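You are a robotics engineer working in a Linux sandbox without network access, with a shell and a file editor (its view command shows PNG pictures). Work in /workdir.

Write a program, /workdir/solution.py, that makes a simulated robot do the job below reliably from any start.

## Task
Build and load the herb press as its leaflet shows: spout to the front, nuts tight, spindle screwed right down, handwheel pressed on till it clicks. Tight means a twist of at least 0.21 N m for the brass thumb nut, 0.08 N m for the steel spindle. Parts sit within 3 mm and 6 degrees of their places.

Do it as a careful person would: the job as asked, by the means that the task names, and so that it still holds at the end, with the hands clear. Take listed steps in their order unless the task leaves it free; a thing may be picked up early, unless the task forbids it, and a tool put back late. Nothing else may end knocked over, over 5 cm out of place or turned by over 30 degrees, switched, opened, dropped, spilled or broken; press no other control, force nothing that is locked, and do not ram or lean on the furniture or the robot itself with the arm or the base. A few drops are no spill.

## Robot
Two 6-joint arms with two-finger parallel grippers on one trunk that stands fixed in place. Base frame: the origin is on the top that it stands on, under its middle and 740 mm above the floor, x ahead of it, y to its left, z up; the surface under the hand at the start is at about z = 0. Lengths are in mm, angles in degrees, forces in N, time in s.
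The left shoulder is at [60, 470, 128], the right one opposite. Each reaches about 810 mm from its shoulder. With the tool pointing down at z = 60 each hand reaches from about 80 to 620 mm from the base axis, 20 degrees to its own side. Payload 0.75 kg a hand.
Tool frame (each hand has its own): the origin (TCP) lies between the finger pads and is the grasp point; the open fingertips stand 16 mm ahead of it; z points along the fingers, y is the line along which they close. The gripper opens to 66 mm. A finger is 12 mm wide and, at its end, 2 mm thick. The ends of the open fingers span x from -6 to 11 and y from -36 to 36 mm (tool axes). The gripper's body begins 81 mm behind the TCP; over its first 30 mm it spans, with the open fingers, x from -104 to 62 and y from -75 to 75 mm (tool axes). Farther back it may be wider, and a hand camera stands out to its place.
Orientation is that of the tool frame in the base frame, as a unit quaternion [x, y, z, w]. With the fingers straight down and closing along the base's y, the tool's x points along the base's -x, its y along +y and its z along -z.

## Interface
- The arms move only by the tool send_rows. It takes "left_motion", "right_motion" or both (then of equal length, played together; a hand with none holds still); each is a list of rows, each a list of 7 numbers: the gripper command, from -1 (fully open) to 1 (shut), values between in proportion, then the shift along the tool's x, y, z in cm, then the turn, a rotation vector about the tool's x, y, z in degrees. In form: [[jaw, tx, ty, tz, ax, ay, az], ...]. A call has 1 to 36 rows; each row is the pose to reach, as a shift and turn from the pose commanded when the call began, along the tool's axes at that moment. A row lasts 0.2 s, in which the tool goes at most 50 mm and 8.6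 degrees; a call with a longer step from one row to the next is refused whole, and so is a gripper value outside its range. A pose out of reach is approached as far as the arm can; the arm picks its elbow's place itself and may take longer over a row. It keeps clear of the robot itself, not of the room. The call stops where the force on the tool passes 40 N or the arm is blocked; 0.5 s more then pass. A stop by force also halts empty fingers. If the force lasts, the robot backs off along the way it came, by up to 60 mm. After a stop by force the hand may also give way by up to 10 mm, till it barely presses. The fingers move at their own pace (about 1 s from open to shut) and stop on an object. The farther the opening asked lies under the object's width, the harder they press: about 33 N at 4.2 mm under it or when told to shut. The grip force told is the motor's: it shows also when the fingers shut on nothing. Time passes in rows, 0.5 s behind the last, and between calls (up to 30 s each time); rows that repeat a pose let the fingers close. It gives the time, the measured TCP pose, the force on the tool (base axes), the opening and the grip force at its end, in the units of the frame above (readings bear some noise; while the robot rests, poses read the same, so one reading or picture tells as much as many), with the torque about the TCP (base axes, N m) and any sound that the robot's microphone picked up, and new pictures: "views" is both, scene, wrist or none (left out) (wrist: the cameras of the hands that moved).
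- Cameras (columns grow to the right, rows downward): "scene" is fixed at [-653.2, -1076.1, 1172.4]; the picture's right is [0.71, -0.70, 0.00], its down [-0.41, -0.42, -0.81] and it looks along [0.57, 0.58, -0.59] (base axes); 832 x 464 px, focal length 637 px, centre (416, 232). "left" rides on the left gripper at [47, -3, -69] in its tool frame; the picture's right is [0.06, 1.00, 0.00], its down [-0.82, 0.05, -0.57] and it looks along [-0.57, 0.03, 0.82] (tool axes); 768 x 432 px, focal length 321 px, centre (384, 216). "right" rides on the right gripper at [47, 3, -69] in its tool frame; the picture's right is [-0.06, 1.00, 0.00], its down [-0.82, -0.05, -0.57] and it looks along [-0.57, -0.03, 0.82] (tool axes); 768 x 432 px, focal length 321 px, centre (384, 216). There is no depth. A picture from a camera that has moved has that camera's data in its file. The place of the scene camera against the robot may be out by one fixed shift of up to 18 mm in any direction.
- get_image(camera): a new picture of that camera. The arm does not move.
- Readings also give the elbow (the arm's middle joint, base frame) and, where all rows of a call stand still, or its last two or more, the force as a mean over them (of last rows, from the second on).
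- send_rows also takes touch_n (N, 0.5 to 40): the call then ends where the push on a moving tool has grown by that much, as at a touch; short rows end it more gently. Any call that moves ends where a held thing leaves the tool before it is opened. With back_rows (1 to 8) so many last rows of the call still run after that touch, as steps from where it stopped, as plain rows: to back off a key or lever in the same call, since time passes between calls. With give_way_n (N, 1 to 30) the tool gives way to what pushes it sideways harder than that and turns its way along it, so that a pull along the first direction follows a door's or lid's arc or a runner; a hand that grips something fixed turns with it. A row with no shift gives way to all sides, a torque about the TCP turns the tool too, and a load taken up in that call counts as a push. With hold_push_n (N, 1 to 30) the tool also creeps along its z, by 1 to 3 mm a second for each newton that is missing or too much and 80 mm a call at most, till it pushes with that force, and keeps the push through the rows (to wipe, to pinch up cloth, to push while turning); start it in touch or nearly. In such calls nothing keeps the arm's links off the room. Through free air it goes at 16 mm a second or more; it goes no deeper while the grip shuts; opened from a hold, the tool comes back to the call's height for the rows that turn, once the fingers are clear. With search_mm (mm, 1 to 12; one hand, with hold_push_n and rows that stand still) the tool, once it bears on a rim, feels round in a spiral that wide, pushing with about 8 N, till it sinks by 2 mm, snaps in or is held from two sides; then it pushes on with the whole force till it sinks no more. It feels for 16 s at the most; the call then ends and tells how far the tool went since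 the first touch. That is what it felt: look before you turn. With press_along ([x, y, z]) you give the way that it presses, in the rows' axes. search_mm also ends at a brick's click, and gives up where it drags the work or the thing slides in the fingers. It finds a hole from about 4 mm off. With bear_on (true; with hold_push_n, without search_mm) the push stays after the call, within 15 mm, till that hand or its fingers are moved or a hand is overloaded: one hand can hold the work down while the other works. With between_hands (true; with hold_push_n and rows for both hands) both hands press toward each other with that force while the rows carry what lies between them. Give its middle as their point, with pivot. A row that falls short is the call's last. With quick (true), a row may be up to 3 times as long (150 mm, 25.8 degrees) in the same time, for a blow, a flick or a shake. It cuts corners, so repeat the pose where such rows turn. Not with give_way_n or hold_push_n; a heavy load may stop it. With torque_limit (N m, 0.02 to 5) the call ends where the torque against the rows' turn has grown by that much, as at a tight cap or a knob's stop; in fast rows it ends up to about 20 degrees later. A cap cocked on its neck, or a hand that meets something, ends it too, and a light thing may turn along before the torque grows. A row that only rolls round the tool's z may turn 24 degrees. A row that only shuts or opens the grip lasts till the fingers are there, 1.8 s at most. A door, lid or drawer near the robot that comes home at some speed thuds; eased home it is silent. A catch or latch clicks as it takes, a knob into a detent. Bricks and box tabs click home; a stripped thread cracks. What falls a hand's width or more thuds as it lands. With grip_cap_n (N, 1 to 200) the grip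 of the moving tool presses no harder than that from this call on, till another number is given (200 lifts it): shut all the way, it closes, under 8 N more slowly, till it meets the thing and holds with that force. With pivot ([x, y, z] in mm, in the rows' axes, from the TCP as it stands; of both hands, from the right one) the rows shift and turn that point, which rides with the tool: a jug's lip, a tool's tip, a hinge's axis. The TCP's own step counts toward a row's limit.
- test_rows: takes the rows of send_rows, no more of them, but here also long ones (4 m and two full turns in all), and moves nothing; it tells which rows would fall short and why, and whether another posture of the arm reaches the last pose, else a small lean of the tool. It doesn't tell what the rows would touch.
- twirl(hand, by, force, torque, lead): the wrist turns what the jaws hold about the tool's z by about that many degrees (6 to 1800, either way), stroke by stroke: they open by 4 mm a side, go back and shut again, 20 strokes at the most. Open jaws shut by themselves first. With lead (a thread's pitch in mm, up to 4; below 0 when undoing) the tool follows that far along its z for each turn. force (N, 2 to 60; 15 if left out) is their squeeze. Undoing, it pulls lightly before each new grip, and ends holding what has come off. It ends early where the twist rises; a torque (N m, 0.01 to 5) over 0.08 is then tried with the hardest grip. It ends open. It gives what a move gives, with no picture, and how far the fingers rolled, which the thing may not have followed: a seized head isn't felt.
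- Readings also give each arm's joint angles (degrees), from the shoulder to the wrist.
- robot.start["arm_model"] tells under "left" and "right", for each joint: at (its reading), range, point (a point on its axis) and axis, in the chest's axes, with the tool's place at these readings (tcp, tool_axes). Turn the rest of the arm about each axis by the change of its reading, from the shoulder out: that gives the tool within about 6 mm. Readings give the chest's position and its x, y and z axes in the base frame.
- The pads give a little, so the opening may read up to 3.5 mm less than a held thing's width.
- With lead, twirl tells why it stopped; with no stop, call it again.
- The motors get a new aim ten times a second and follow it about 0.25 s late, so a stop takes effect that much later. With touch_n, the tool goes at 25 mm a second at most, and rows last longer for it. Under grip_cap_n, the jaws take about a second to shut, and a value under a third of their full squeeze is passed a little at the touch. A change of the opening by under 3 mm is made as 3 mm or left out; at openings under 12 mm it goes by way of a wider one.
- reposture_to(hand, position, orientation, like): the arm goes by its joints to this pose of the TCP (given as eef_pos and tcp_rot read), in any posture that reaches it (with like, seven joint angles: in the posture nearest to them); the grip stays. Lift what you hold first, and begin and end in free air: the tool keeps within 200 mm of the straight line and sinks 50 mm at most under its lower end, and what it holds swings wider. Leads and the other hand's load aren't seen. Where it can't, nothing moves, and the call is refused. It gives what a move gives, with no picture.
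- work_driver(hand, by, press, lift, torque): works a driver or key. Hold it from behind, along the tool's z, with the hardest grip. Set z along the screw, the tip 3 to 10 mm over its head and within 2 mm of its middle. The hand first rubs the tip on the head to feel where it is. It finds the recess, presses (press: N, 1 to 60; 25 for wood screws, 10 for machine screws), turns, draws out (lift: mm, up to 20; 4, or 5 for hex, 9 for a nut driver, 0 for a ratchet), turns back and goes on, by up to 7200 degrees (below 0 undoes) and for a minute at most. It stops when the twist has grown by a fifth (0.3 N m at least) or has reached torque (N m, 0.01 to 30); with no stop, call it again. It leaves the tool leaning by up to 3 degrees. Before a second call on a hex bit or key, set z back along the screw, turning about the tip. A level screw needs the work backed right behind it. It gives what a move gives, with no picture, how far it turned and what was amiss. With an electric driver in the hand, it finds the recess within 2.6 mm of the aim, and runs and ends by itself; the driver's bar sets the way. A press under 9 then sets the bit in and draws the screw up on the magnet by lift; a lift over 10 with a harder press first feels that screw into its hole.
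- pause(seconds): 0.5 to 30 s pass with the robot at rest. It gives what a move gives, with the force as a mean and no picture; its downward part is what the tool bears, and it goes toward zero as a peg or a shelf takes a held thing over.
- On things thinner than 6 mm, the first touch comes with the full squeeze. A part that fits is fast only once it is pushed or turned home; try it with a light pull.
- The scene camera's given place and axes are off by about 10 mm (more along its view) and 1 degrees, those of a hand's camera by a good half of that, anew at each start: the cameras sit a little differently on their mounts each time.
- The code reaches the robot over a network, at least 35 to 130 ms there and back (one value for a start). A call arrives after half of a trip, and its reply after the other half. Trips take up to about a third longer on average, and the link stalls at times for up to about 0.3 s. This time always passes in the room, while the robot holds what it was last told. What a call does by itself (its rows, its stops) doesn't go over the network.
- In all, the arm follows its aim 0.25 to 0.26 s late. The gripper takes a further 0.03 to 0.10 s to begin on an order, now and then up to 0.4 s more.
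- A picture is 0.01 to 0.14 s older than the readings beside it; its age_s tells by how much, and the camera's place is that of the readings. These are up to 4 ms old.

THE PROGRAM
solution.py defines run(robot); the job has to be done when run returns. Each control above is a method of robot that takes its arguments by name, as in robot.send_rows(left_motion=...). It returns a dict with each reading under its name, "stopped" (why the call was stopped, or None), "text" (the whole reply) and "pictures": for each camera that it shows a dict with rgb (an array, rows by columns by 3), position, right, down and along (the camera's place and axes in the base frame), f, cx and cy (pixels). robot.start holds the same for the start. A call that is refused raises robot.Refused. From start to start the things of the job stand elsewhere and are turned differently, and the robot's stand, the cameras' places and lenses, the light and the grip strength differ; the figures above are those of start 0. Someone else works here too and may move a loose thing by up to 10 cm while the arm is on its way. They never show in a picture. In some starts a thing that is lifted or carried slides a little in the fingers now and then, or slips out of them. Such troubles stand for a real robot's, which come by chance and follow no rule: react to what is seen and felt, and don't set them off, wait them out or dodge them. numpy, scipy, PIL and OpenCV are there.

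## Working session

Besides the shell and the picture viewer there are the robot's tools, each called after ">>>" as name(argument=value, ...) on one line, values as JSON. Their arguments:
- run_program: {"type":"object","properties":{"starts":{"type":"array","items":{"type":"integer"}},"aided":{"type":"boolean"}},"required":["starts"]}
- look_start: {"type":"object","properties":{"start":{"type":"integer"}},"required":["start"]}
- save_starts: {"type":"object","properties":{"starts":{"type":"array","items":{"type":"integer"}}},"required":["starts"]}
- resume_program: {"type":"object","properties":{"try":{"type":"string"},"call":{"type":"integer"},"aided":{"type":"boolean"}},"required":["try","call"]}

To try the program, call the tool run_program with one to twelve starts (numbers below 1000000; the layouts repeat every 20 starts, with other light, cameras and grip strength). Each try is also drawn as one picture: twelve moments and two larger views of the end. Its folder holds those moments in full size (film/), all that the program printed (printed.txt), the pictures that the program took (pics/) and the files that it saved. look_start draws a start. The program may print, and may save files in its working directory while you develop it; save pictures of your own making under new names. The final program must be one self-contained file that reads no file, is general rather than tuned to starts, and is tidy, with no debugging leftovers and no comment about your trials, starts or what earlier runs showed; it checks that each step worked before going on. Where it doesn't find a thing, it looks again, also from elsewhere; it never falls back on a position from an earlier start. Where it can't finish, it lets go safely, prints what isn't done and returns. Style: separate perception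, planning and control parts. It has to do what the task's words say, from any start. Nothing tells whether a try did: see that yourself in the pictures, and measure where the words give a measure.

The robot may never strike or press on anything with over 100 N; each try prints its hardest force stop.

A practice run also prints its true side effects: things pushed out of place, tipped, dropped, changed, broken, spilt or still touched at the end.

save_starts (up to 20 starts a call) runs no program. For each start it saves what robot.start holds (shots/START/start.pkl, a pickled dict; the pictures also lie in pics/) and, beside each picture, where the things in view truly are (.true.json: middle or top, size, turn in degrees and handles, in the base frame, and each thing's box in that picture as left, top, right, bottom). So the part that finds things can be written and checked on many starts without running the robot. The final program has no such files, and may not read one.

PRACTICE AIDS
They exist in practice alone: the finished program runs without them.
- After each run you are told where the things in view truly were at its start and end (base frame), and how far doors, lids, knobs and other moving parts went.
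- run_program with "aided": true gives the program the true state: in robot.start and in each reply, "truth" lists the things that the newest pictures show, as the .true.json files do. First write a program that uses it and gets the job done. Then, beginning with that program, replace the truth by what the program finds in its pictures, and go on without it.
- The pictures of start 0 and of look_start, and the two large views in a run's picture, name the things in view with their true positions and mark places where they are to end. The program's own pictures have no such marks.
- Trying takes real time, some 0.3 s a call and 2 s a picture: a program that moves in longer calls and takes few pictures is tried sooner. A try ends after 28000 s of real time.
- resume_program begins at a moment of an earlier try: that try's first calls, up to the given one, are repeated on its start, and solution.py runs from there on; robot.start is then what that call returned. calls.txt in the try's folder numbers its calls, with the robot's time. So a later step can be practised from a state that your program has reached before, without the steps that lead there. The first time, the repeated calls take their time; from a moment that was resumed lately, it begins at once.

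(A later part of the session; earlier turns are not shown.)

```bash
cd /workdir && cat src/c3_finding.py src/c4_scene.py
```

```text
# ======================================================================================
# Perception: finding the press, the parts and the bare table
# ======================================================================================

TABLE_LOW, TABLE_HIGH = np.array([0.0, -600.0]), np.array([760.0, 600.0])


def level_grid(low, high, step, z):
    xs, ys = (np.arange(a, b, step) for a, b in zip(low, high))
    return np.stack(np.broadcast_arrays(xs[:, None], ys[None, :], float(z)), axis=-1)


def likeness(tones, ranges):
    """How well colours match these ranges, from 0 to 1."""
    low, high = np.transpose(ranges)
    excess = np.maximum(np.maximum(low - tones, tones - high), 0) / [0.045, 0.055, 0.12]
    return np.exp(-0.5 * (excess ** 2).sum(axis=-1))


def edge_field(image):
    """The edges of an image as complex numbers: strength from 0 to 1, at twice their angle."""
    slope = cv2.Sobel(image, -1, 1, 0) + 1j * cv2.Sobel(image, -1, 0, 1)
    doubled = (slope ** 2).reshape(*image.shape[:2], -1).sum(axis=2)
    return doubled / (np.abs(doubled) + 0.35)


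def level_maps(shots, points, ranges):
    """Lays the shots onto a level grid; gives their mean likeness to a colour, and their mean edges."""
    colour, edges, count = (np.zeros(points.shape[:2], kind) for kind in (float, complex, float))
    for shot in shots:
        seen = shot.sees(points)
        if seen.any():
            window = ndimage.find_objects(seen.astype(int))[0]
            tones = shot.tones(points[window])
            weight = ndimage.binary_erosion(seen[window]) * 1e5 / ((points[window] - shot.eye) ** 2).sum(axis=2)
            colour[window] += weight * likeness(tones, ranges)
            edges[window] += weight * edge_field(tones * [2, 2, 1])
            count[window] += weight
    return colour / np.maximum(count, 0.3), edges / np.maximum(count, 0.3)


def correlate(image, kernel):
    return cv2.filter2D(image.astype(np.float32), -1, kernel.astype(np.float32), borderType=cv2.BORDER_CONSTANT)


def learn_wood(camera, shots):
    """Takes the commonest colour on the table's plane as that of its wood."""
    camera.wood = np.zeros(3)
    points = level_grid((100, -400), (500, 400), 10, 0).reshape(-1, 3)
    tones = np.vstack([shot.tones(points[shot.sees(points)]) for shot in shots])
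    for _ in range(3):
        camera.wood = np.median(tones, axis=0)
        tones = tones[np.linalg.norm((tones - camera.wood) * [1, 1, 0.3], axis=1) < 0.2]


def blue_plate(shots):
    """The rough pose of the base, from where the shots show most blue; None if there is too little."""
    points = level_grid(TABLE_LOW, TABLE_HIGH, 4, PLATE_TOP)
    blue, _ = level_maps(shots, points, DEEP_BLUE)
    plate, found = np.pad(np.ones((29, 47)), ((14, 14), (5, 5))) / (29 * 47), []
    for yaw in range(-40, 41, 5):
        share = correlate(blue, ndimage.rotate(plate, yaw, reshape=False, order=1))
        cell = np.unravel_index(share.argmax(), share.shape)
        found.append((share[cell] - 0.002 * abs(yaw), frame(points[cell] * [1, 1, 0], rot_z(yaw * DEG))))
    share, pose = max(found, key=lambda item: item[0])
    return pose if share > 0.45 else None


def base_bodies(pose):
    return [Body(shape, pose) for shape in BASE_SHAPES]


def sight_base(shot, base, blockers=()):
    """Teaches a hand where it is from the base in its picture; tells whether the base was seen."""
    calibration, tcp = shot.camera.calibration, shot.tool[:3, 3]
    width = 9 if len(calibration.sightings) < 3 else 4
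    fit = fit_bodies(shot, base_bodies(base), tcp, 2 * shot.doubt(tcp), blockers, width, tries=4)
    if fit.score < 0.38 or fit.count < 70:
        return False
    calibration.add(shot.q, inverse(fit.motion) @ shot.tool, fit.information)
    shot.update()
    return True


def calibrate(camera, shots, rough, base):
    """Calibrates a hand from its shots of the base, which it has seen at about the rough pose."""
    shots = sorted(shots, key=lambda shot: -len(outline(shot, base_bodies(rough))))
    fits = [fit_bodies(shot, base_bodies(rough), rough[:3, 3], spread(9, 3), width=9, tries=4) for shot in shots[:3]]
    fit, first = max(zip(fits, shots), key=lambda pair: pair[0].score * pair[0].count ** 0.25)
    if fit.score < 0.38:
        return False
    camera.calibration.add(first.q, base @ inverse(fit.motion @ rough) @ first.tool, np.linalg.inv(spread(0.5, 0.2)))
    for shot in shots:
        shot.update()
        sight_base(shot, base)
    return len(camera.calibration.sightings) > 2


@functools.lru_cache(maxsize=None)
def stencils(kind, tilt, step):
    """For each way that a part may face: its yaw and the kernels that match its patch and its rim from above."""
    found, fine = [], 3
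    for yaw in np.arange(0, 1 if kind.round and tilt < 0.1 else 360, 7.5) * DEG:
        body = Body(kind.shape, frame(rotation=rot_z(yaw) @ rot_y(tilt)))
        half = int(np.abs(body.cloud[:, :2]).max() / step) + 6
        reach = (half + (fine - 1) / (2 * fine)) * step
        cells = level_grid((-reach, -reach), (reach + 0.1, reach + 0.1), step / fine, 0)
        covered = body.crossed(1e5 * UP, cells.reshape(-1, 3) - 1e5 * UP, 2.0).reshape(cells.shape[:2])
        inside = cv2.resize(ndimage.binary_fill_holes(covered) * 1.0, (2 * half + 1,) * 2, interpolation=cv2.INTER_AREA)
        around = ndimage.binary_dilation(inside > 0, iterations=3) & (inside == 0)
        rim = edge_field(0.2 * inside)
        found.append((yaw, inside / inside.sum() - 0.5 * around / around.sum(), rim / np.abs(rim).sum()))
    return found


def proposals(shots, kind, rest, low, high, count, step=2.5):
    """Poses, resting as given, at which the shots show a patch of the kind's colour and outline."""
    tilt = round(tilt_of(rest), 3)
    points = level_grid(low, high, step, rest[2, 3] + (kind.face if tilt < 0.1 else 4))
    colour, edges = level_maps(shots, points, kind.tone)
    best, yaws = np.zeros((2, *colour.shape))
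    for yaw, patch, rim in stencils(kind, tilt, step):
        match = np.maximum(correlate(edges.real, rim.real) + correlate(edges.imag, rim.imag), 0)
        score = match * np.maximum(correlate(colour, patch) + 0.15, 0)
        best, yaws = np.maximum(score, best), np.where(score > best, yaw, yaws)
    peaks = np.argwhere((best == ndimage.maximum_filter(best, 9)) & (best > max(0.02, 0.3 * best.max())))
    peaks = sorted(map(tuple, peaks), key=lambda cell: -best[cell])[:count]
    return [frame(points[cell] * [1, 1, 0], rot_z(yaws[cell])) @ rest for cell in peaks]


def face_likeness(shot, thing, blockers=()):
    """How well the colour where the thing shows matches its kind; None if too little of it is in view."""
    cloud, upright = thing.kind.shape.cloud, tilt_of(thing.pose) < 0.3
    points = cloud[cloud[:, 2] > thing.kind.face - 10] if upright else cloud
    points = carry(thing.pose, points * [0.85, 0.85, 1])
    points = points[shot.sees(points, blockers)]
    return likeness(shot.tones(points), thing.kind.tone).mean() if len(points) > 8 else None


def confirm(shots, kind, pose, blockers):
    """Fits a proposed pose in the shots that show it best; gives a score and the thing."""
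    thing = Thing(kind, pose)
    plain = kind.round and tilt_of(pose) < 0.1
    shown = [(len(outline(shot, [thing.body], blockers)) / np.linalg.norm(thing.middle - shot.eye) ** 0.5, k)
             for k, shot in enumerate(shots) if shot.within(shot.project(thing.middle)[0], -40)]
    scores, twists = [], []
    for size, k in sorted(shown, reverse=True)[:3]:
        cov = spread((2.5, 2.5, 1.2), (0.3, 0.3, 0.1 if plain else 6)) + shots[k].doubt(thing.middle)
        fit = fit_bodies(shots[k], [thing.body], thing.middle, cov, blockers, width=4, tries=2)
        colour = face_likeness(shots[k], Thing(kind, fit.motion @ pose), blockers)
        if size > 0.5 * max(shown)[0] and fit.count > 20 and colour is not None:
            scores.append(fit.score * min(0.3 + 1.4 * colour, 1) * min(fit.seen / 0.3, 1))
            twists.append(twist_between(pose, fit.motion @ pose))
    if not scores:
        return 0.0, thing
    twist = np.average(twists, axis=0, weights=np.power(scores, 4) + 1e-9) * [1, 1, 0, 0, 0, not plain]
    return np.mean(scores), Thing(kind, displaced(pose, twist))


def overlap(a, b):
    return min(a.distance(b.cloud).min(), b.distance(a.cloud).min()) < -1.5


def find_things(shots, kind, count, rests, known, low=TABLE_LOW, high=TABLE_HIGH):
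    """The best matches of a kind that leave room for the known bodies, as (score, thing)."""
    found = []
    for rest in rests:
        for pose in proposals(shots, kind, rest, low, high, count + 4):
            if not any(body.distance(carry(pose, [(0, 0, kind.face - 2)]))[0] < 0 for body in known):
                found.append(confirm(shots, kind, pose, known))
    chosen = []
    for score, thing in sorted(found, key=lambda item: -item[0]):
        if score > 0.3 and all(np.linalg.norm(thing.middle - other.middle) > 1.6 * kind.radius for _, other in chosen):
            chosen.append((score, thing))
    return chosen[:count]


class TableMap:
    """Where the table is bare, and how high whatever else stands on it may be."""

    STEP, CLUTTER_HEIGHT, BLOCK_HEIGHT, LEAFLET_SLOPE, LEAFLETS_FROM = 6.0, 85.0, 42.0, 1.45, 450.0

    def __init__(self, shots, known):
        self.points = level_grid(TABLE_LOW, TABLE_HIGH, self.STEP, 0)
        bare, board, seen = np.zeros((3, *self.points.shape[:2]), bool)
        for shot in shots:
            visible = shot.sees(self.points, known)
            for cells, tone, z in ((bare, WOOD, 0), (board, DARK_WOOD, BOARD_TOP)):
                alike = ndimage.uniform_filter(likeness(shot.tones(self.points + z * UP), tone), 2) > 0.5
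                cells |= ndimage.binary_opening(alike & visible, np.ones((3, 3)))
            seen |= visible
        beside = cKDTree(np.vstack([body.cloud[:, :2] for body in known])).query(self.points[..., :2])[0]
        board = ndimage.binary_dilation(ndimage.binary_closing(board, iterations=3)) & ~bare
        labels, _ = ndimage.label(ndimage.binary_closing(bare | (beside < 16)))
        clear = labels == np.bincount(labels[labels > 0]).argmax()
        self.room = ndimage.distance_transform_edt(clear & ~board) * self.STEP
        behind = np.cumsum(clear[::-1], axis=0)[::-1] == 0
        run = np.clip(np.cumsum(behind, axis=0) * self.STEP, 0, np.maximum(self.points[..., 0] - self.LEAFLETS_FROM, 0))
        clutter = ndimage.binary_opening(~clear & ~board & (seen | (run > 0)))
        self.height = np.maximum(clutter * np.clip(self.LEAFLET_SLOPE * run, self.CLUTTER_HEIGHT, 280),
                                 board * np.where(beside < 36, BOARD_TOP, self.BLOCK_HEIGHT))
        self.cloud = self._outer_points()

    def _outer_points(self):
        height = self.height[::2, ::2]
        lowest = ndimage.minimum_filter(height, 3)
        return np.array([(x, y, z) for (x, y, _), low, high in
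                         zip(self.points[::2, ::2][height > 0], lowest[height > 0], height[height > 0])
                         for z in np.arange(high, low - 1e-3, -14)]).reshape(-1, 3)

    def room_at(self, point):
        """The distance from a point to the nearest place that isn't plain table."""
        cell = np.round((point[:2] - TABLE_LOW) / self.STEP).astype(int)
        return self.room[tuple(np.clip(cell, 0, np.array(self.room.shape) - 1))]
# ======================================================================================
# Perception: keeping track of the scene
# ======================================================================================

class Trouble(Exception):
    """A step did not work."""


class Lost(Trouble):
    """A thing is not where it was believed to be."""

    def __init__(self, thing, why):
        super().__init__(f"the {thing.kind.name} {why}")
        self.thing = thing


class Scene:
    """All that is known of the table: the base, the parts and the rest."""

    def __init__(self, base):
        self.base = base
        self.things, self.fitted = [], []
        self.table = None

    def bodies(self, without=None):
        return base_bodies(self.base) + [thing.body for thing in self.things if thing is not without]

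    def blockers(self, shot, point, without=None):
        """The known bodies that are near enough to the line of sight to hide what is around a point."""
        line = np.linspace(shot.eye, point, 12)
        return [body for body in self.bodies(without) if body.distance(line).min() < 130]

    def loose(self, kind):
        return [thing for thing in self.things if thing.kind is kind and thing not in self.fitted]

    def in_press(self, kind):
        return [thing for thing in self.fitted if thing.kind is kind][-1]

    def sight(self, shot):
        """Lets a hand take its bearings from the base, if its shot shows enough of it."""
        around = [thing.body for thing in self.things if np.linalg.norm(thing.middle - self.base[:3, 3]) < 330]
        return sight_base(shot, self.base, around)

    def locate(self, shot, thing, shift, turn):
        """Fits a thing that may be off by so many mm and degrees; gives its pose, or None if it isn't there."""
        blockers = self.blockers(shot, thing.middle, thing)
        cov = spread(shift, turn) + shot.doubt(thing.middle)
        fit = fit_bodies(shot, [thing.body], thing.middle, cov, blockers, width=6)
        seen = Thing(thing.kind, fit.motion @ thing.pose)
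        colour = face_likeness(shot, seen, blockers)
        return seen.pose if fit.score > 0.33 and fit.count > 25 and (colour is None or colour > 0.2) else None


class Hold:
    """A thing in a hand; grip is its pose in the tool frame."""

    FIRM, SLID = spread((0.8, 0.3, 0.7), (0.5, 1.2, 0.6)), spread((3, 0.4, 4), (0.7, 7, 1))

    def __init__(self, thing, grasp, tool):
        self.thing, self.grasp = thing, grasp
        planned = inverse(grasp.pose)
        pinch = carry(planned, grasp.pinch)
        actual = inverse(tool) @ thing.pose
        twist = np.r_[carry(actual, grasp.pinch) - pinch, twist_between(planned, actual)[3:]]
        self.grip = self.expected = motion(twist * [1, 0, 1, 0, 1, 0], pinch) @ planned

    def tool_for(self, pose):
        return pose @ inverse(self.grip)

    def measure(self, shot):
        """Sees how the thing sits between the fingers; tells whether it could be made out."""
        pose = shot.tool @ self.expected
        axes = linalg.block_diag(*[shot.tool[:3, :3]] * 2)
        firm, slid = (fit_bodies(shot, [Body(self.thing.kind.shape, pose)], carry(pose, self.grasp.pinch),
                                 axes @ cov @ axes.T, width=width) for cov, width in ((self.FIRM, 2.5), (self.SLID, 9)))
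        fit = slid if slid.score > firm.score + 0.06 else firm
        if fit.score > 0.25:
            self.grip = inverse(shot.tool) @ fit.motion @ pose
            self.expected = self.grip if fit is slid else self.expected
        self.thing.pose = shot.tool @ self.grip
        return fit.score > 0.25


def first_scene(sweeps):
    """Makes sense of the first shots, which are given as (camera, its shots) for each hand."""
    roughs = []
    for camera, shots in sweeps:
        camera.learn_mount(shots[:5])
        for shot in shots:
            shot.update()
        learn_wood(camera, shots)
        roughs.append(blue_plate(shots))
    found = [pose for pose in roughs if pose is not None]
    if not found:
        raise Trouble("the base of the press was not found")
    base = displaced(found[0], twist_between(found[0], found[-1]) / 2)
    for (camera, shots), rough in zip(sweeps, roughs):
        if not calibrate(camera, shots, base if rough is None else rough, base):
            raise Trouble(f"the {camera.side} hand can't make out the base of the press")
    shift = -np.mean([camera.calibration.values[10:13] for camera, _ in sweeps], axis=0) * [1, 1, 0]
    scene, every = Scene(shifted(base, shift)), []
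    for camera, shots in sweeps:
        camera.calibration.move_world(shift)
        every += shots
    for shot in every:
        shot.update()
    for kind, count in Counter(KIT).items():
        rests = [frame(kind.level * UP), *kind.tipped * (kind is SPINDLE)]
        scene.things += [thing for _, thing in find_things(every, kind, count, rests, scene.bodies())]
    scene.table = TableMap(every, scene.bodies())
    return scene
```

```bash
cd /workdir && cat src/d_planning.py src/e_control.py
```

```text
# ======================================================================================
# Planning: which hand takes a part, how, and along which way
# ======================================================================================

def opening(grasp):
    """How far the fingers open to pass a part."""
    return min(grasp.width + 13, FULL_GAP)


def shortfall(value, wanted):
    return max(1 - value / wanted, 0) ** 2


class Obstacles:
    """Points on all that a hand must keep clear of, except one thing."""

    def __init__(self, scene, without=None):
        self.known = np.vstack([body.cloud for body in scene.bodies(without) + POLE])
        self.guessed = scene.table.cloud

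    @staticmethod
    def _clearance(body, cloud):
        low, high = body.bounds
        near = cloud[(cloud[:, 2] > low[2] - 30) & (cloud[:, 1] > low[1] - 30) & (cloud[:, 1] < high[1] + 30)]
        near = near[(near[:, 0] > low[0] - 30) & (near[:, 0] < high[0] + 30)]
        return min(body.distance(near).min(), 30) if len(near) else 30

    def cost(self, tool, gap):
        """How cramped a hand is at this pose; infinite where it would touch something."""
        fingers, palm = Body(finger_shape(round(gap)), tool), Body(PALM, tool)
        of_fingers = self._clearance(fingers, self.known)
        of_palm = min(self._clearance(palm, self.known), palm.bounds[0][2])
        if of_fingers < -0.3 or of_palm < 4 or fingers.bounds[0][2] < 0.5:
            return np.inf
        return (2 * shortfall(of_fingers, 7) + 3 * shortfall(of_palm, 25)
                + shortfall(self._clearance(fingers, self.guessed), 9)
                + shortfall(self._clearance(palm, self.guessed), 20))

    def clearance(self, tool, gap, hold=None):
        """The least distance from a hand, with what it holds, to anything."""
        bodies = [Body(finger_shape(round(gap)), tool), Body(PALM, tool)]
        bodies += [Body(hold.thing.kind.shape, tool @ hold.grip)] if hold else []
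        return min(min(self._clearance(body, self.known), self._clearance(body, self.guessed) + 6,
                       body.bounds[0][2]) for body in bodies)


@dataclass
class Move:
    """One carry: an arm takes a thing by a grasp to a goal, which is a stopover unless it is final."""
    arm: object
    grasp: Grasp
    goal: np.ndarray
    final: bool = True


class Planner:
    """Chooses grasps, stopovers and routes."""

    STOPOVER_COST, MARGIN = 3.0, 20.0

    def __init__(self, scene, arms):
        self.scene, self.arms = scene, arms

    @staticmethod
    def posture_cost(arm, tool, rise):
        """How awkward a pose of the tool, and the pose so much above it, are for an arm."""
        if tool[2, 2] > -0.45:
            return np.inf
        low, high = (arm.calibration.rough_joints(shifted(tool, z * UP)) for z in (0, rise))
        slack = min(arm.linkage.slack(low), arm.linkage.slack(high))
        if slack < 0:
            return np.inf
        off_plumb = np.pi - tilt_of(tool)
        return (1.5 * shortfall(slack, 14 * DEG) + 0.25 * (low[5] / np.pi) ** 2 + 0.3 * (low[3] / np.pi) ** 2
                + 0.5 * (off_plumb / (25 * DEG)) ** 2 + 8 * tool[2, 1] ** 2 / 0.1)

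    def best_twin(self, arm, kind, pose, tool_in_part, gap, obstacles, rise):
        """Of the poses that are the same to a part as this one, the handiest: (cost, pose)."""
        options = [(self.posture_cost(arm, pose @ twin @ tool_in_part, rise), pose @ twin) for twin in kind.twins]
        best = np.inf, None
        for cost, option in sorted(options, key=lambda item: item[0]):
            if cost >= best[0]:
                break
            cost += obstacles.cost(option @ tool_in_part, gap)
            if cost < best[0]:
                best = cost, option
        return best

    def _costs(self, kind, pose, obstacles, rise, choices):
        """The cost of each (arm, grasp) for a part at this pose, where it is possible."""
        costs = {(arm, k): self.best_twin(arm, kind, pose, kind.grasps[k].pose, opening(kind.grasps[k]), obstacles, rise)[0]
                 for arm, k in choices}
        return {choice: cost for choice, cost in costs.items() if cost < np.inf}

    def _choices(self, kind, most_lean=np.pi):
        return [(arm, k) for arm in self.arms for k, grasp in enumerate(kind.grasps) if abs(grasp.lean) <= most_lean]

    def regrasp(self, thing, most_lean):
        """The handiest way to take hold of a thing where it is."""
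        costs = self._costs(thing.kind, thing.pose, Obstacles(self.scene, thing), 12, self._choices(thing.kind, most_lean))
        if not costs:
            raise Trouble(f"no hand reaches the {thing.kind.name}")
        arm, k = min(costs, key=lambda choice: costs[choice] + abs(thing.kind.grasps[choice[1]].lean) / (2 * DEG))
        return Move(arm, thing.kind.grasps[k], thing.pose)

    def carry(self, thing, goal, rise, most_lean):
        """The next move that brings a thing toward its goal, and the cost of the whole way."""
        kind, obstacles = thing.kind, Obstacles(self.scene, thing)
        picks = self._costs(kind, thing.pose, obstacles, 25, self._choices(kind))
        places = self._costs(kind, goal, obstacles, rise, self._choices(kind, most_lean))
        options = [(picks[arm, k] + cost, Move(arm, kind.grasps[k], goal))
                   for (arm, k), cost in places.items() if (arm, k) in picks]
        direct = min([cost for cost, _ in options], default=np.inf)
        if picks and places and direct > min(picks.values()) + min(places.values()) + self.STOPOVER_COST + 0.5:
            options += self._stopovers(thing, obstacles, picks, places)
        if not options:
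            raise Trouble(f"no way was found to bring the {kind.name} to its place")
        return min(options, key=lambda option: option[0])

    def _stopovers(self, thing, obstacles, picks, places):
        """Ways by a spot on the table where the part is put down and taken anew."""
        kind = thing.kind
        picks, places = ({choice: costs[choice] for choice in sorted(costs, key=costs.get)[:30]}
                         for costs in (picks, places))
        turns = [frame(rotation=rot_z(yaw * DEG)) for yaw in range(0, 360, 45)]
        rests = [] if kind is SPINDLE else turns[:1] if kind.round else turns
        if tilt_of(thing.pose) > 0.5 or kind is SPINDLE:
            rests += [turn @ rest for turn in turns for rest in kind.tipped]
        options = []
        for spot in self._free_spots(kind, obstacles, *(min(costs, key=costs.get)[0] for costs in (picks, places))):
            for pose in (shifted(rest, spot - carry(rest, (0, 0, kind.height / 2)) * [1, 1, 0]) for rest in rests):
                down, up = (self._costs(kind, pose, obstacles, 25, costs) for costs in (picks, places))
                if down and up:
                    arm, k = min(down, key=lambda choice: down[choice] + picks[choice])
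                    cost = down[arm, k] + picks[arm, k] + min(up[choice] + places[choice] for choice in up)
                    options.append((cost + self.STOPOVER_COST, Move(arm, kind.grasps[k], pose, final=False)))
        return options

    def _free_spots(self, kind, obstacles, *arms, count=5):
        """A few spots of bare table, apart from each other, that are near to these arms."""
        spots = level_grid((110, -380), (520, 380), 15, 0).reshape(-1, 3)
        room = np.minimum(cKDTree(obstacles.known[:, :2]).query(spots[:, :2])[0],
                          [self.scene.table.room_at(spot) for spot in spots]) - kind.span
        reach = np.max([np.linalg.norm((spots - arm.linkage.shoulder)[:, :2], axis=1) for arm in arms], axis=0)
        cost = np.maximum(reach - 500, 0) / 40 + np.maximum(55 - room, 0) / 25 + np.abs(spots[:, 0] - 250) / 500
        chosen = []
        for spot in spots[room > 10][np.argsort(cost[room > 10])]:
            if len(chosen) < count and all(np.linalg.norm(spot - other) > 40 for other in chosen):
                chosen.append(spot)
        return chosen

    def route(self, arm, tool, hold=None):
        """Postures that take an arm, clear of everything, to a pose of its tool."""
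        obstacles = Obstacles(self.scene, hold.thing if hold else None)
        start, goal = arm.q, self.nearest_posture(arm, tool)
        best = -np.inf, None
        for inward, level in itertools.product((0, 90, -70), (0, 110, 150, 190, 230, 280)):
            way = self._climb(arm, start, level, inward) + self._climb(arm, goal, level, inward)[::-1]
            margin, least = self._margin(arm, way, obstacles, hold)
            if margin >= 0:
                return way[1:]
            if least > 0 and margin > best[0]:
                best = margin, way[1:]
        if best[1] is None:
            raise Trouble(f"the {arm.side} arm finds no free way")
        return best[1]

    @staticmethod
    def nearest_posture(arm, tool):
        return np.clip(arm.calibration.joints(tool), arm.linkage.LOW, arm.linkage.HIGH)

    def _climb(self, arm, q, level, inward):
        """Postures from q straight up to a level, and there in toward the shoulder."""
        pose = arm.calibration.pose(q)
        poses = [shifted(pose, rise * UP) for rise in stations(0, max(level - pose[2, 3], 0), 45)]
        if inward:
            poses.append(shifted(poses[-1], inward * unit((arm.linkage.shoulder - pose[:3, 3]) * [1, 1, 0])))
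        return [q] + [self.nearest_posture(arm, pose) for pose in poses[1:]]

    def _margin(self, arm, way, obstacles, hold):
        """By how much a way is clearer than it need be, and its least clearance; near its ends less is asked."""
        postures = [way[0]]
        for a, b in zip(way, way[1:]):
            postures += list(np.linspace(a, b, int(np.abs((b - a) * [5, 5, 5, 2, 2, 1]).max() / 0.17) + 2)[1:])
        poses = np.array([arm.calibration.pose(q) for q in postures])
        gone = np.r_[0, np.cumsum(np.linalg.norm(np.diff(poses[:, :3, 3], axis=0), axis=1))]
        clear = np.array([obstacles.clearance(pose, arm.gap, hold) for pose in poses])
        wanted = np.minimum(np.minimum(clear[0] + 0.25 * gone, clear[-1] + 0.25 * (gone[-1] - gone)) - 4, self.MARGIN)
        return (clear - wanted).min(), clear.min() - min(clear[0], clear[-1], 2) + 2
# ======================================================================================
# Control: moving a soft arm with friction in its joints
# ======================================================================================

class Arm:
    """One arm. Poses given to it and told by it are true ones, in the frame of the table."""

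    ROW_SHIFT, ROW_TURN, ROWS = 48.0, 8.3 * DEG, 20
    JUMPS = np.array([0.09, 0.16, 0.16, 0.12, 0.15, 0.15]) * DEG

    def __init__(self, robot, side):
        self.robot, self.side = robot, side
        start = robot.start
        self.linkage = Linkage(np.add(start["chest position"], start["arm_model"][side]["point"][1]))
        self.camera = Camera(side, self.linkage)
        self.calibration = self.camera.calibration
        self.jaw = -1.0
        self.lead_trim = {True: np.zeros(6), False: np.zeros(6)}
        self._read(start)
        self._guess_aim()

    # ---- readings

    def _read(self, reply):
        self.reply = reply
        angles = np.delete(reply[f"{self.side}_joint angles"], 2) * DEG
        q = angles * ([-1, 1, 1, -1, 1, -1] if self.side == "left" else 1)
        pose = frame(reply[f"{self.side}_eef_pos"], Rotation.from_quat(reply[f"{self.side}_tcp_rot"]).as_matrix())
        weights = np.r_[np.full(3, 1 / 0.08), np.full(3, 1 / (0.06 * DEG))]
        slope = np.vstack([self.linkage.jacobian(q) * weights[:, None], np.eye(6) / (0.035 * DEG)])
        miss = np.r_[twist_between(self.linkage.forward(q), pose) * weights, np.zeros(6)]
        self.q = q + np.linalg.lstsq(slope, miss, rcond=None)[0]
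        self.gap = float(reply[f"{self.side}_finger_gap"])

    @property
    def pose(self):
        return self.calibration.pose(self.q)

    @property
    def heard(self):
        return self.reply["text"].lower()

    def look(self):
        return Shot(self.robot.get_image(camera=self.side)["pictures"][self.side], self.camera, self.q, self.gap)

    # ---- the motors' aim

    def _lead(self, q, rising):
        """How far the aim has to be ahead of a joint to keep it turning against weight and friction."""
        load = np.hypot(*(self.linkage.forward(q)[:2, 3] - self.linkage.shoulder[:2])) / 490
        sag = np.array([0, 1.1 * load, 0.45, 0, 0, 0])
        friction = np.array([0.13, 0.35 + 0.42 * load, 0.3, 0.12, 0.22, 0.22])
        trim = np.where(rising, self.lead_trim[True], self.lead_trim[False])
        return (np.where(rising, friction, -friction) - sag) * DEG + trim

    def _guess_aim(self):
        self.aim = self.q + (self._lead(self.q, True) + self._lead(self.q, False)) / 2
        self.aim_known = False

    def renew_aim(self):
        """After a call that ended early, gives the motors an aim that is known again."""
        if not self.aim_known:
            pose = self.linkage.forward(self.aim)
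            try:
                self._read(self.robot.reposture_to(
                    hand=self.side, position=pose[:3, 3].tolist(),
                    orientation=Rotation.from_matrix(pose[:3, :3]).as_quat().tolist(),
                    like=self.reply[f"{self.side}_joint angles"]))
                self.aim_known = True
            except self.robot.Refused:
                pass

    def _steps(self, start, end, pace=1.0):
        """The postures from start to end that are a row's length apart."""
        for count in itertools.count(1):
            path = np.linspace(start, end, count + 1)
            poses = [self.linkage.forward(q) for q in path]
            twists = np.array([twist_between(a, b) for a, b in zip(poses, poses[1:])])
            if (np.linalg.norm(twists[:, :3], axis=1).max() < pace * self.ROW_SHIFT
                    and np.linalg.norm(twists[:, 3:], axis=1).max() < pace * self.ROW_TURN
                    and np.abs(path[1] - path[0]).max() < 14 * DEG):
                return list(path[1:])

    def send(self, aims, **options):
        """Sends the motors along these aims; tells whether they were all played."""
        aims = [q for a, b in zip([self.aim, *aims], aims) for q in self._steps(a, b)]
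        for first in range(0, len(aims), self.ROWS):
            origin, rows = inverse(self.linkage.forward(self.aim)), []
            for aim in aims[first:first + self.ROWS]:
                step = origin @ self.linkage.forward(aim)
                rows.append([self.jaw, *(step[:3, 3] / 10).tolist(), *(rot_log(step[:3, :3]) / DEG).tolist()])
            self._read(self.robot.send_rows(**{f"{self.side}_motion": rows}, **options))
            self.aim = aim
            if self.reply["stopped"] or np.abs(self.aim - self.q).max() > 8 * DEG:
                self._guess_aim()
                return False
        return True

    def follow(self, path, learn=0.5, rest=1, **options):
        """Takes the joints through these readings, with the aim leading each by its friction."""
        aims, aim, last = [], self.aim, self.q
        moved, rising = np.zeros(6, bool), np.zeros(6, bool)
        for q in path:
            turning = np.abs(q - last) > 0.02 * DEG
            rising, moved = np.where(turning, q > last, rising), moved | turning
            aim, last = np.where(turning, q + self._lead(q, rising), aim), np.where(turning, q, last)
            aims.append(aim)
        if not self.send(aims + [aim] * rest, **options):
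            return False
        short = np.clip(last - self.q, -0.6 * DEG, 0.6 * DEG)
        for way in (True, False):
            self.lead_trim[way] = np.clip(self.lead_trim[way] + learn * short * (moved & (rising == way)), -DEG, DEG)
        return True

    # ---- moves

    def swing(self, postures, pace=0.9):
        """Moves through free air, joint by joint, from posture to posture."""
        self.renew_aim()
        return self.follow([q for a, b in zip([self.q, *postures], postures) for q in self._steps(a, b, pace)], 0.3)

    def glide(self, pose, step=20.0, learn=0.3, **options):
        """Moves the tool along a straight line."""
        start, twist = self.pose, twist_between(self.pose, pose)
        count = int(max(np.linalg.norm(twist[:3]) / step, np.linalg.norm(twist[3:]) / (5 * DEG))) + 1
        poses = [displaced(start, twist * (k + 1) / count) for k in range(count)]
        return self.follow([self.calibration.joints(p) for p in poses], learn, **options)

    def settle(self, pose, point=None, across=0.5, along=1.0, turn=0.7, tries=8):
        """Nudges single joints till a point that rides with the tool is where the pose puts it.

        across and along bound its level and upright error in mm, turn the tool's in degrees.
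        """
        point = np.zeros(3) if point is None else point
        weights = 1 / np.array([across, across, along, turn * DEG, turn * DEG, turn * DEG])
        for attempt in range(tries + 1):
            now = self.pose
            miss = weights * np.r_[carry(pose, point) - carry(now, point), twist_between(now, pose)[3:]]
            if max(np.hypot(*miss[:2]), abs(miss[2]), np.linalg.norm(miss[3:])) < 1:
                return True
            if attempt < tries:
                slope = self.linkage.jacobian(self.q, carry(now, point)) * weights[:, None]
                self.follow([self.q + self._best_nudge(slope, miss)], learn=0.7, rest=0)
        return False

    def _best_nudge(self, slope, miss):
        """The turn of a few joints that leaves the least error, their jumps counted in."""
        best, lowest = np.zeros(6), np.inf
        for chosen in itertools.product((False, True), repeat=6):
            chosen = np.array(chosen)
            if chosen.any():
                columns = slope[:, chosen]
                turns = np.linalg.solve(columns.T @ columns + np.eye(chosen.sum()) / (3 * DEG) ** 2, columns.T @ miss)
                cost = ((columns @ turns - miss) ** 2).sum() + 0.5 * ((columns * self.JUMPS[chosen]) ** 2).sum()
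                if cost < lowest:
                    best, lowest = np.zeros(6), cost
                    best[chosen] = turns
        return best

    def set_gap(self, gap, **options):
        """Opens or shuts the fingers while the arm stands still."""
        self.jaw = float(np.clip(1 - 2 * gap / FULL_GAP, -1, 1))
        self.send([self.aim] * 2, **options)

    def twirl(self, **how):
        """Has the robot turn what the fingers hold, stroke by stroke; it ends with them open."""
        self._read(self.robot.twirl(hand=self.side, **how))
        self.jaw = float(np.clip(1 - 2 * self.gap / FULL_GAP, -1, 1))
        self._guess_aim()

    def push(self, shift):
        """Moves the motors' aim on by a shift, whether or not the tool follows."""
        turns = np.linalg.solve(self.linkage.jacobian(self.q), np.r_[shift, 0, 0, 0])
        self.send([self.aim + turns * min(1, 4 * DEG / np.abs(turns).max())])
```

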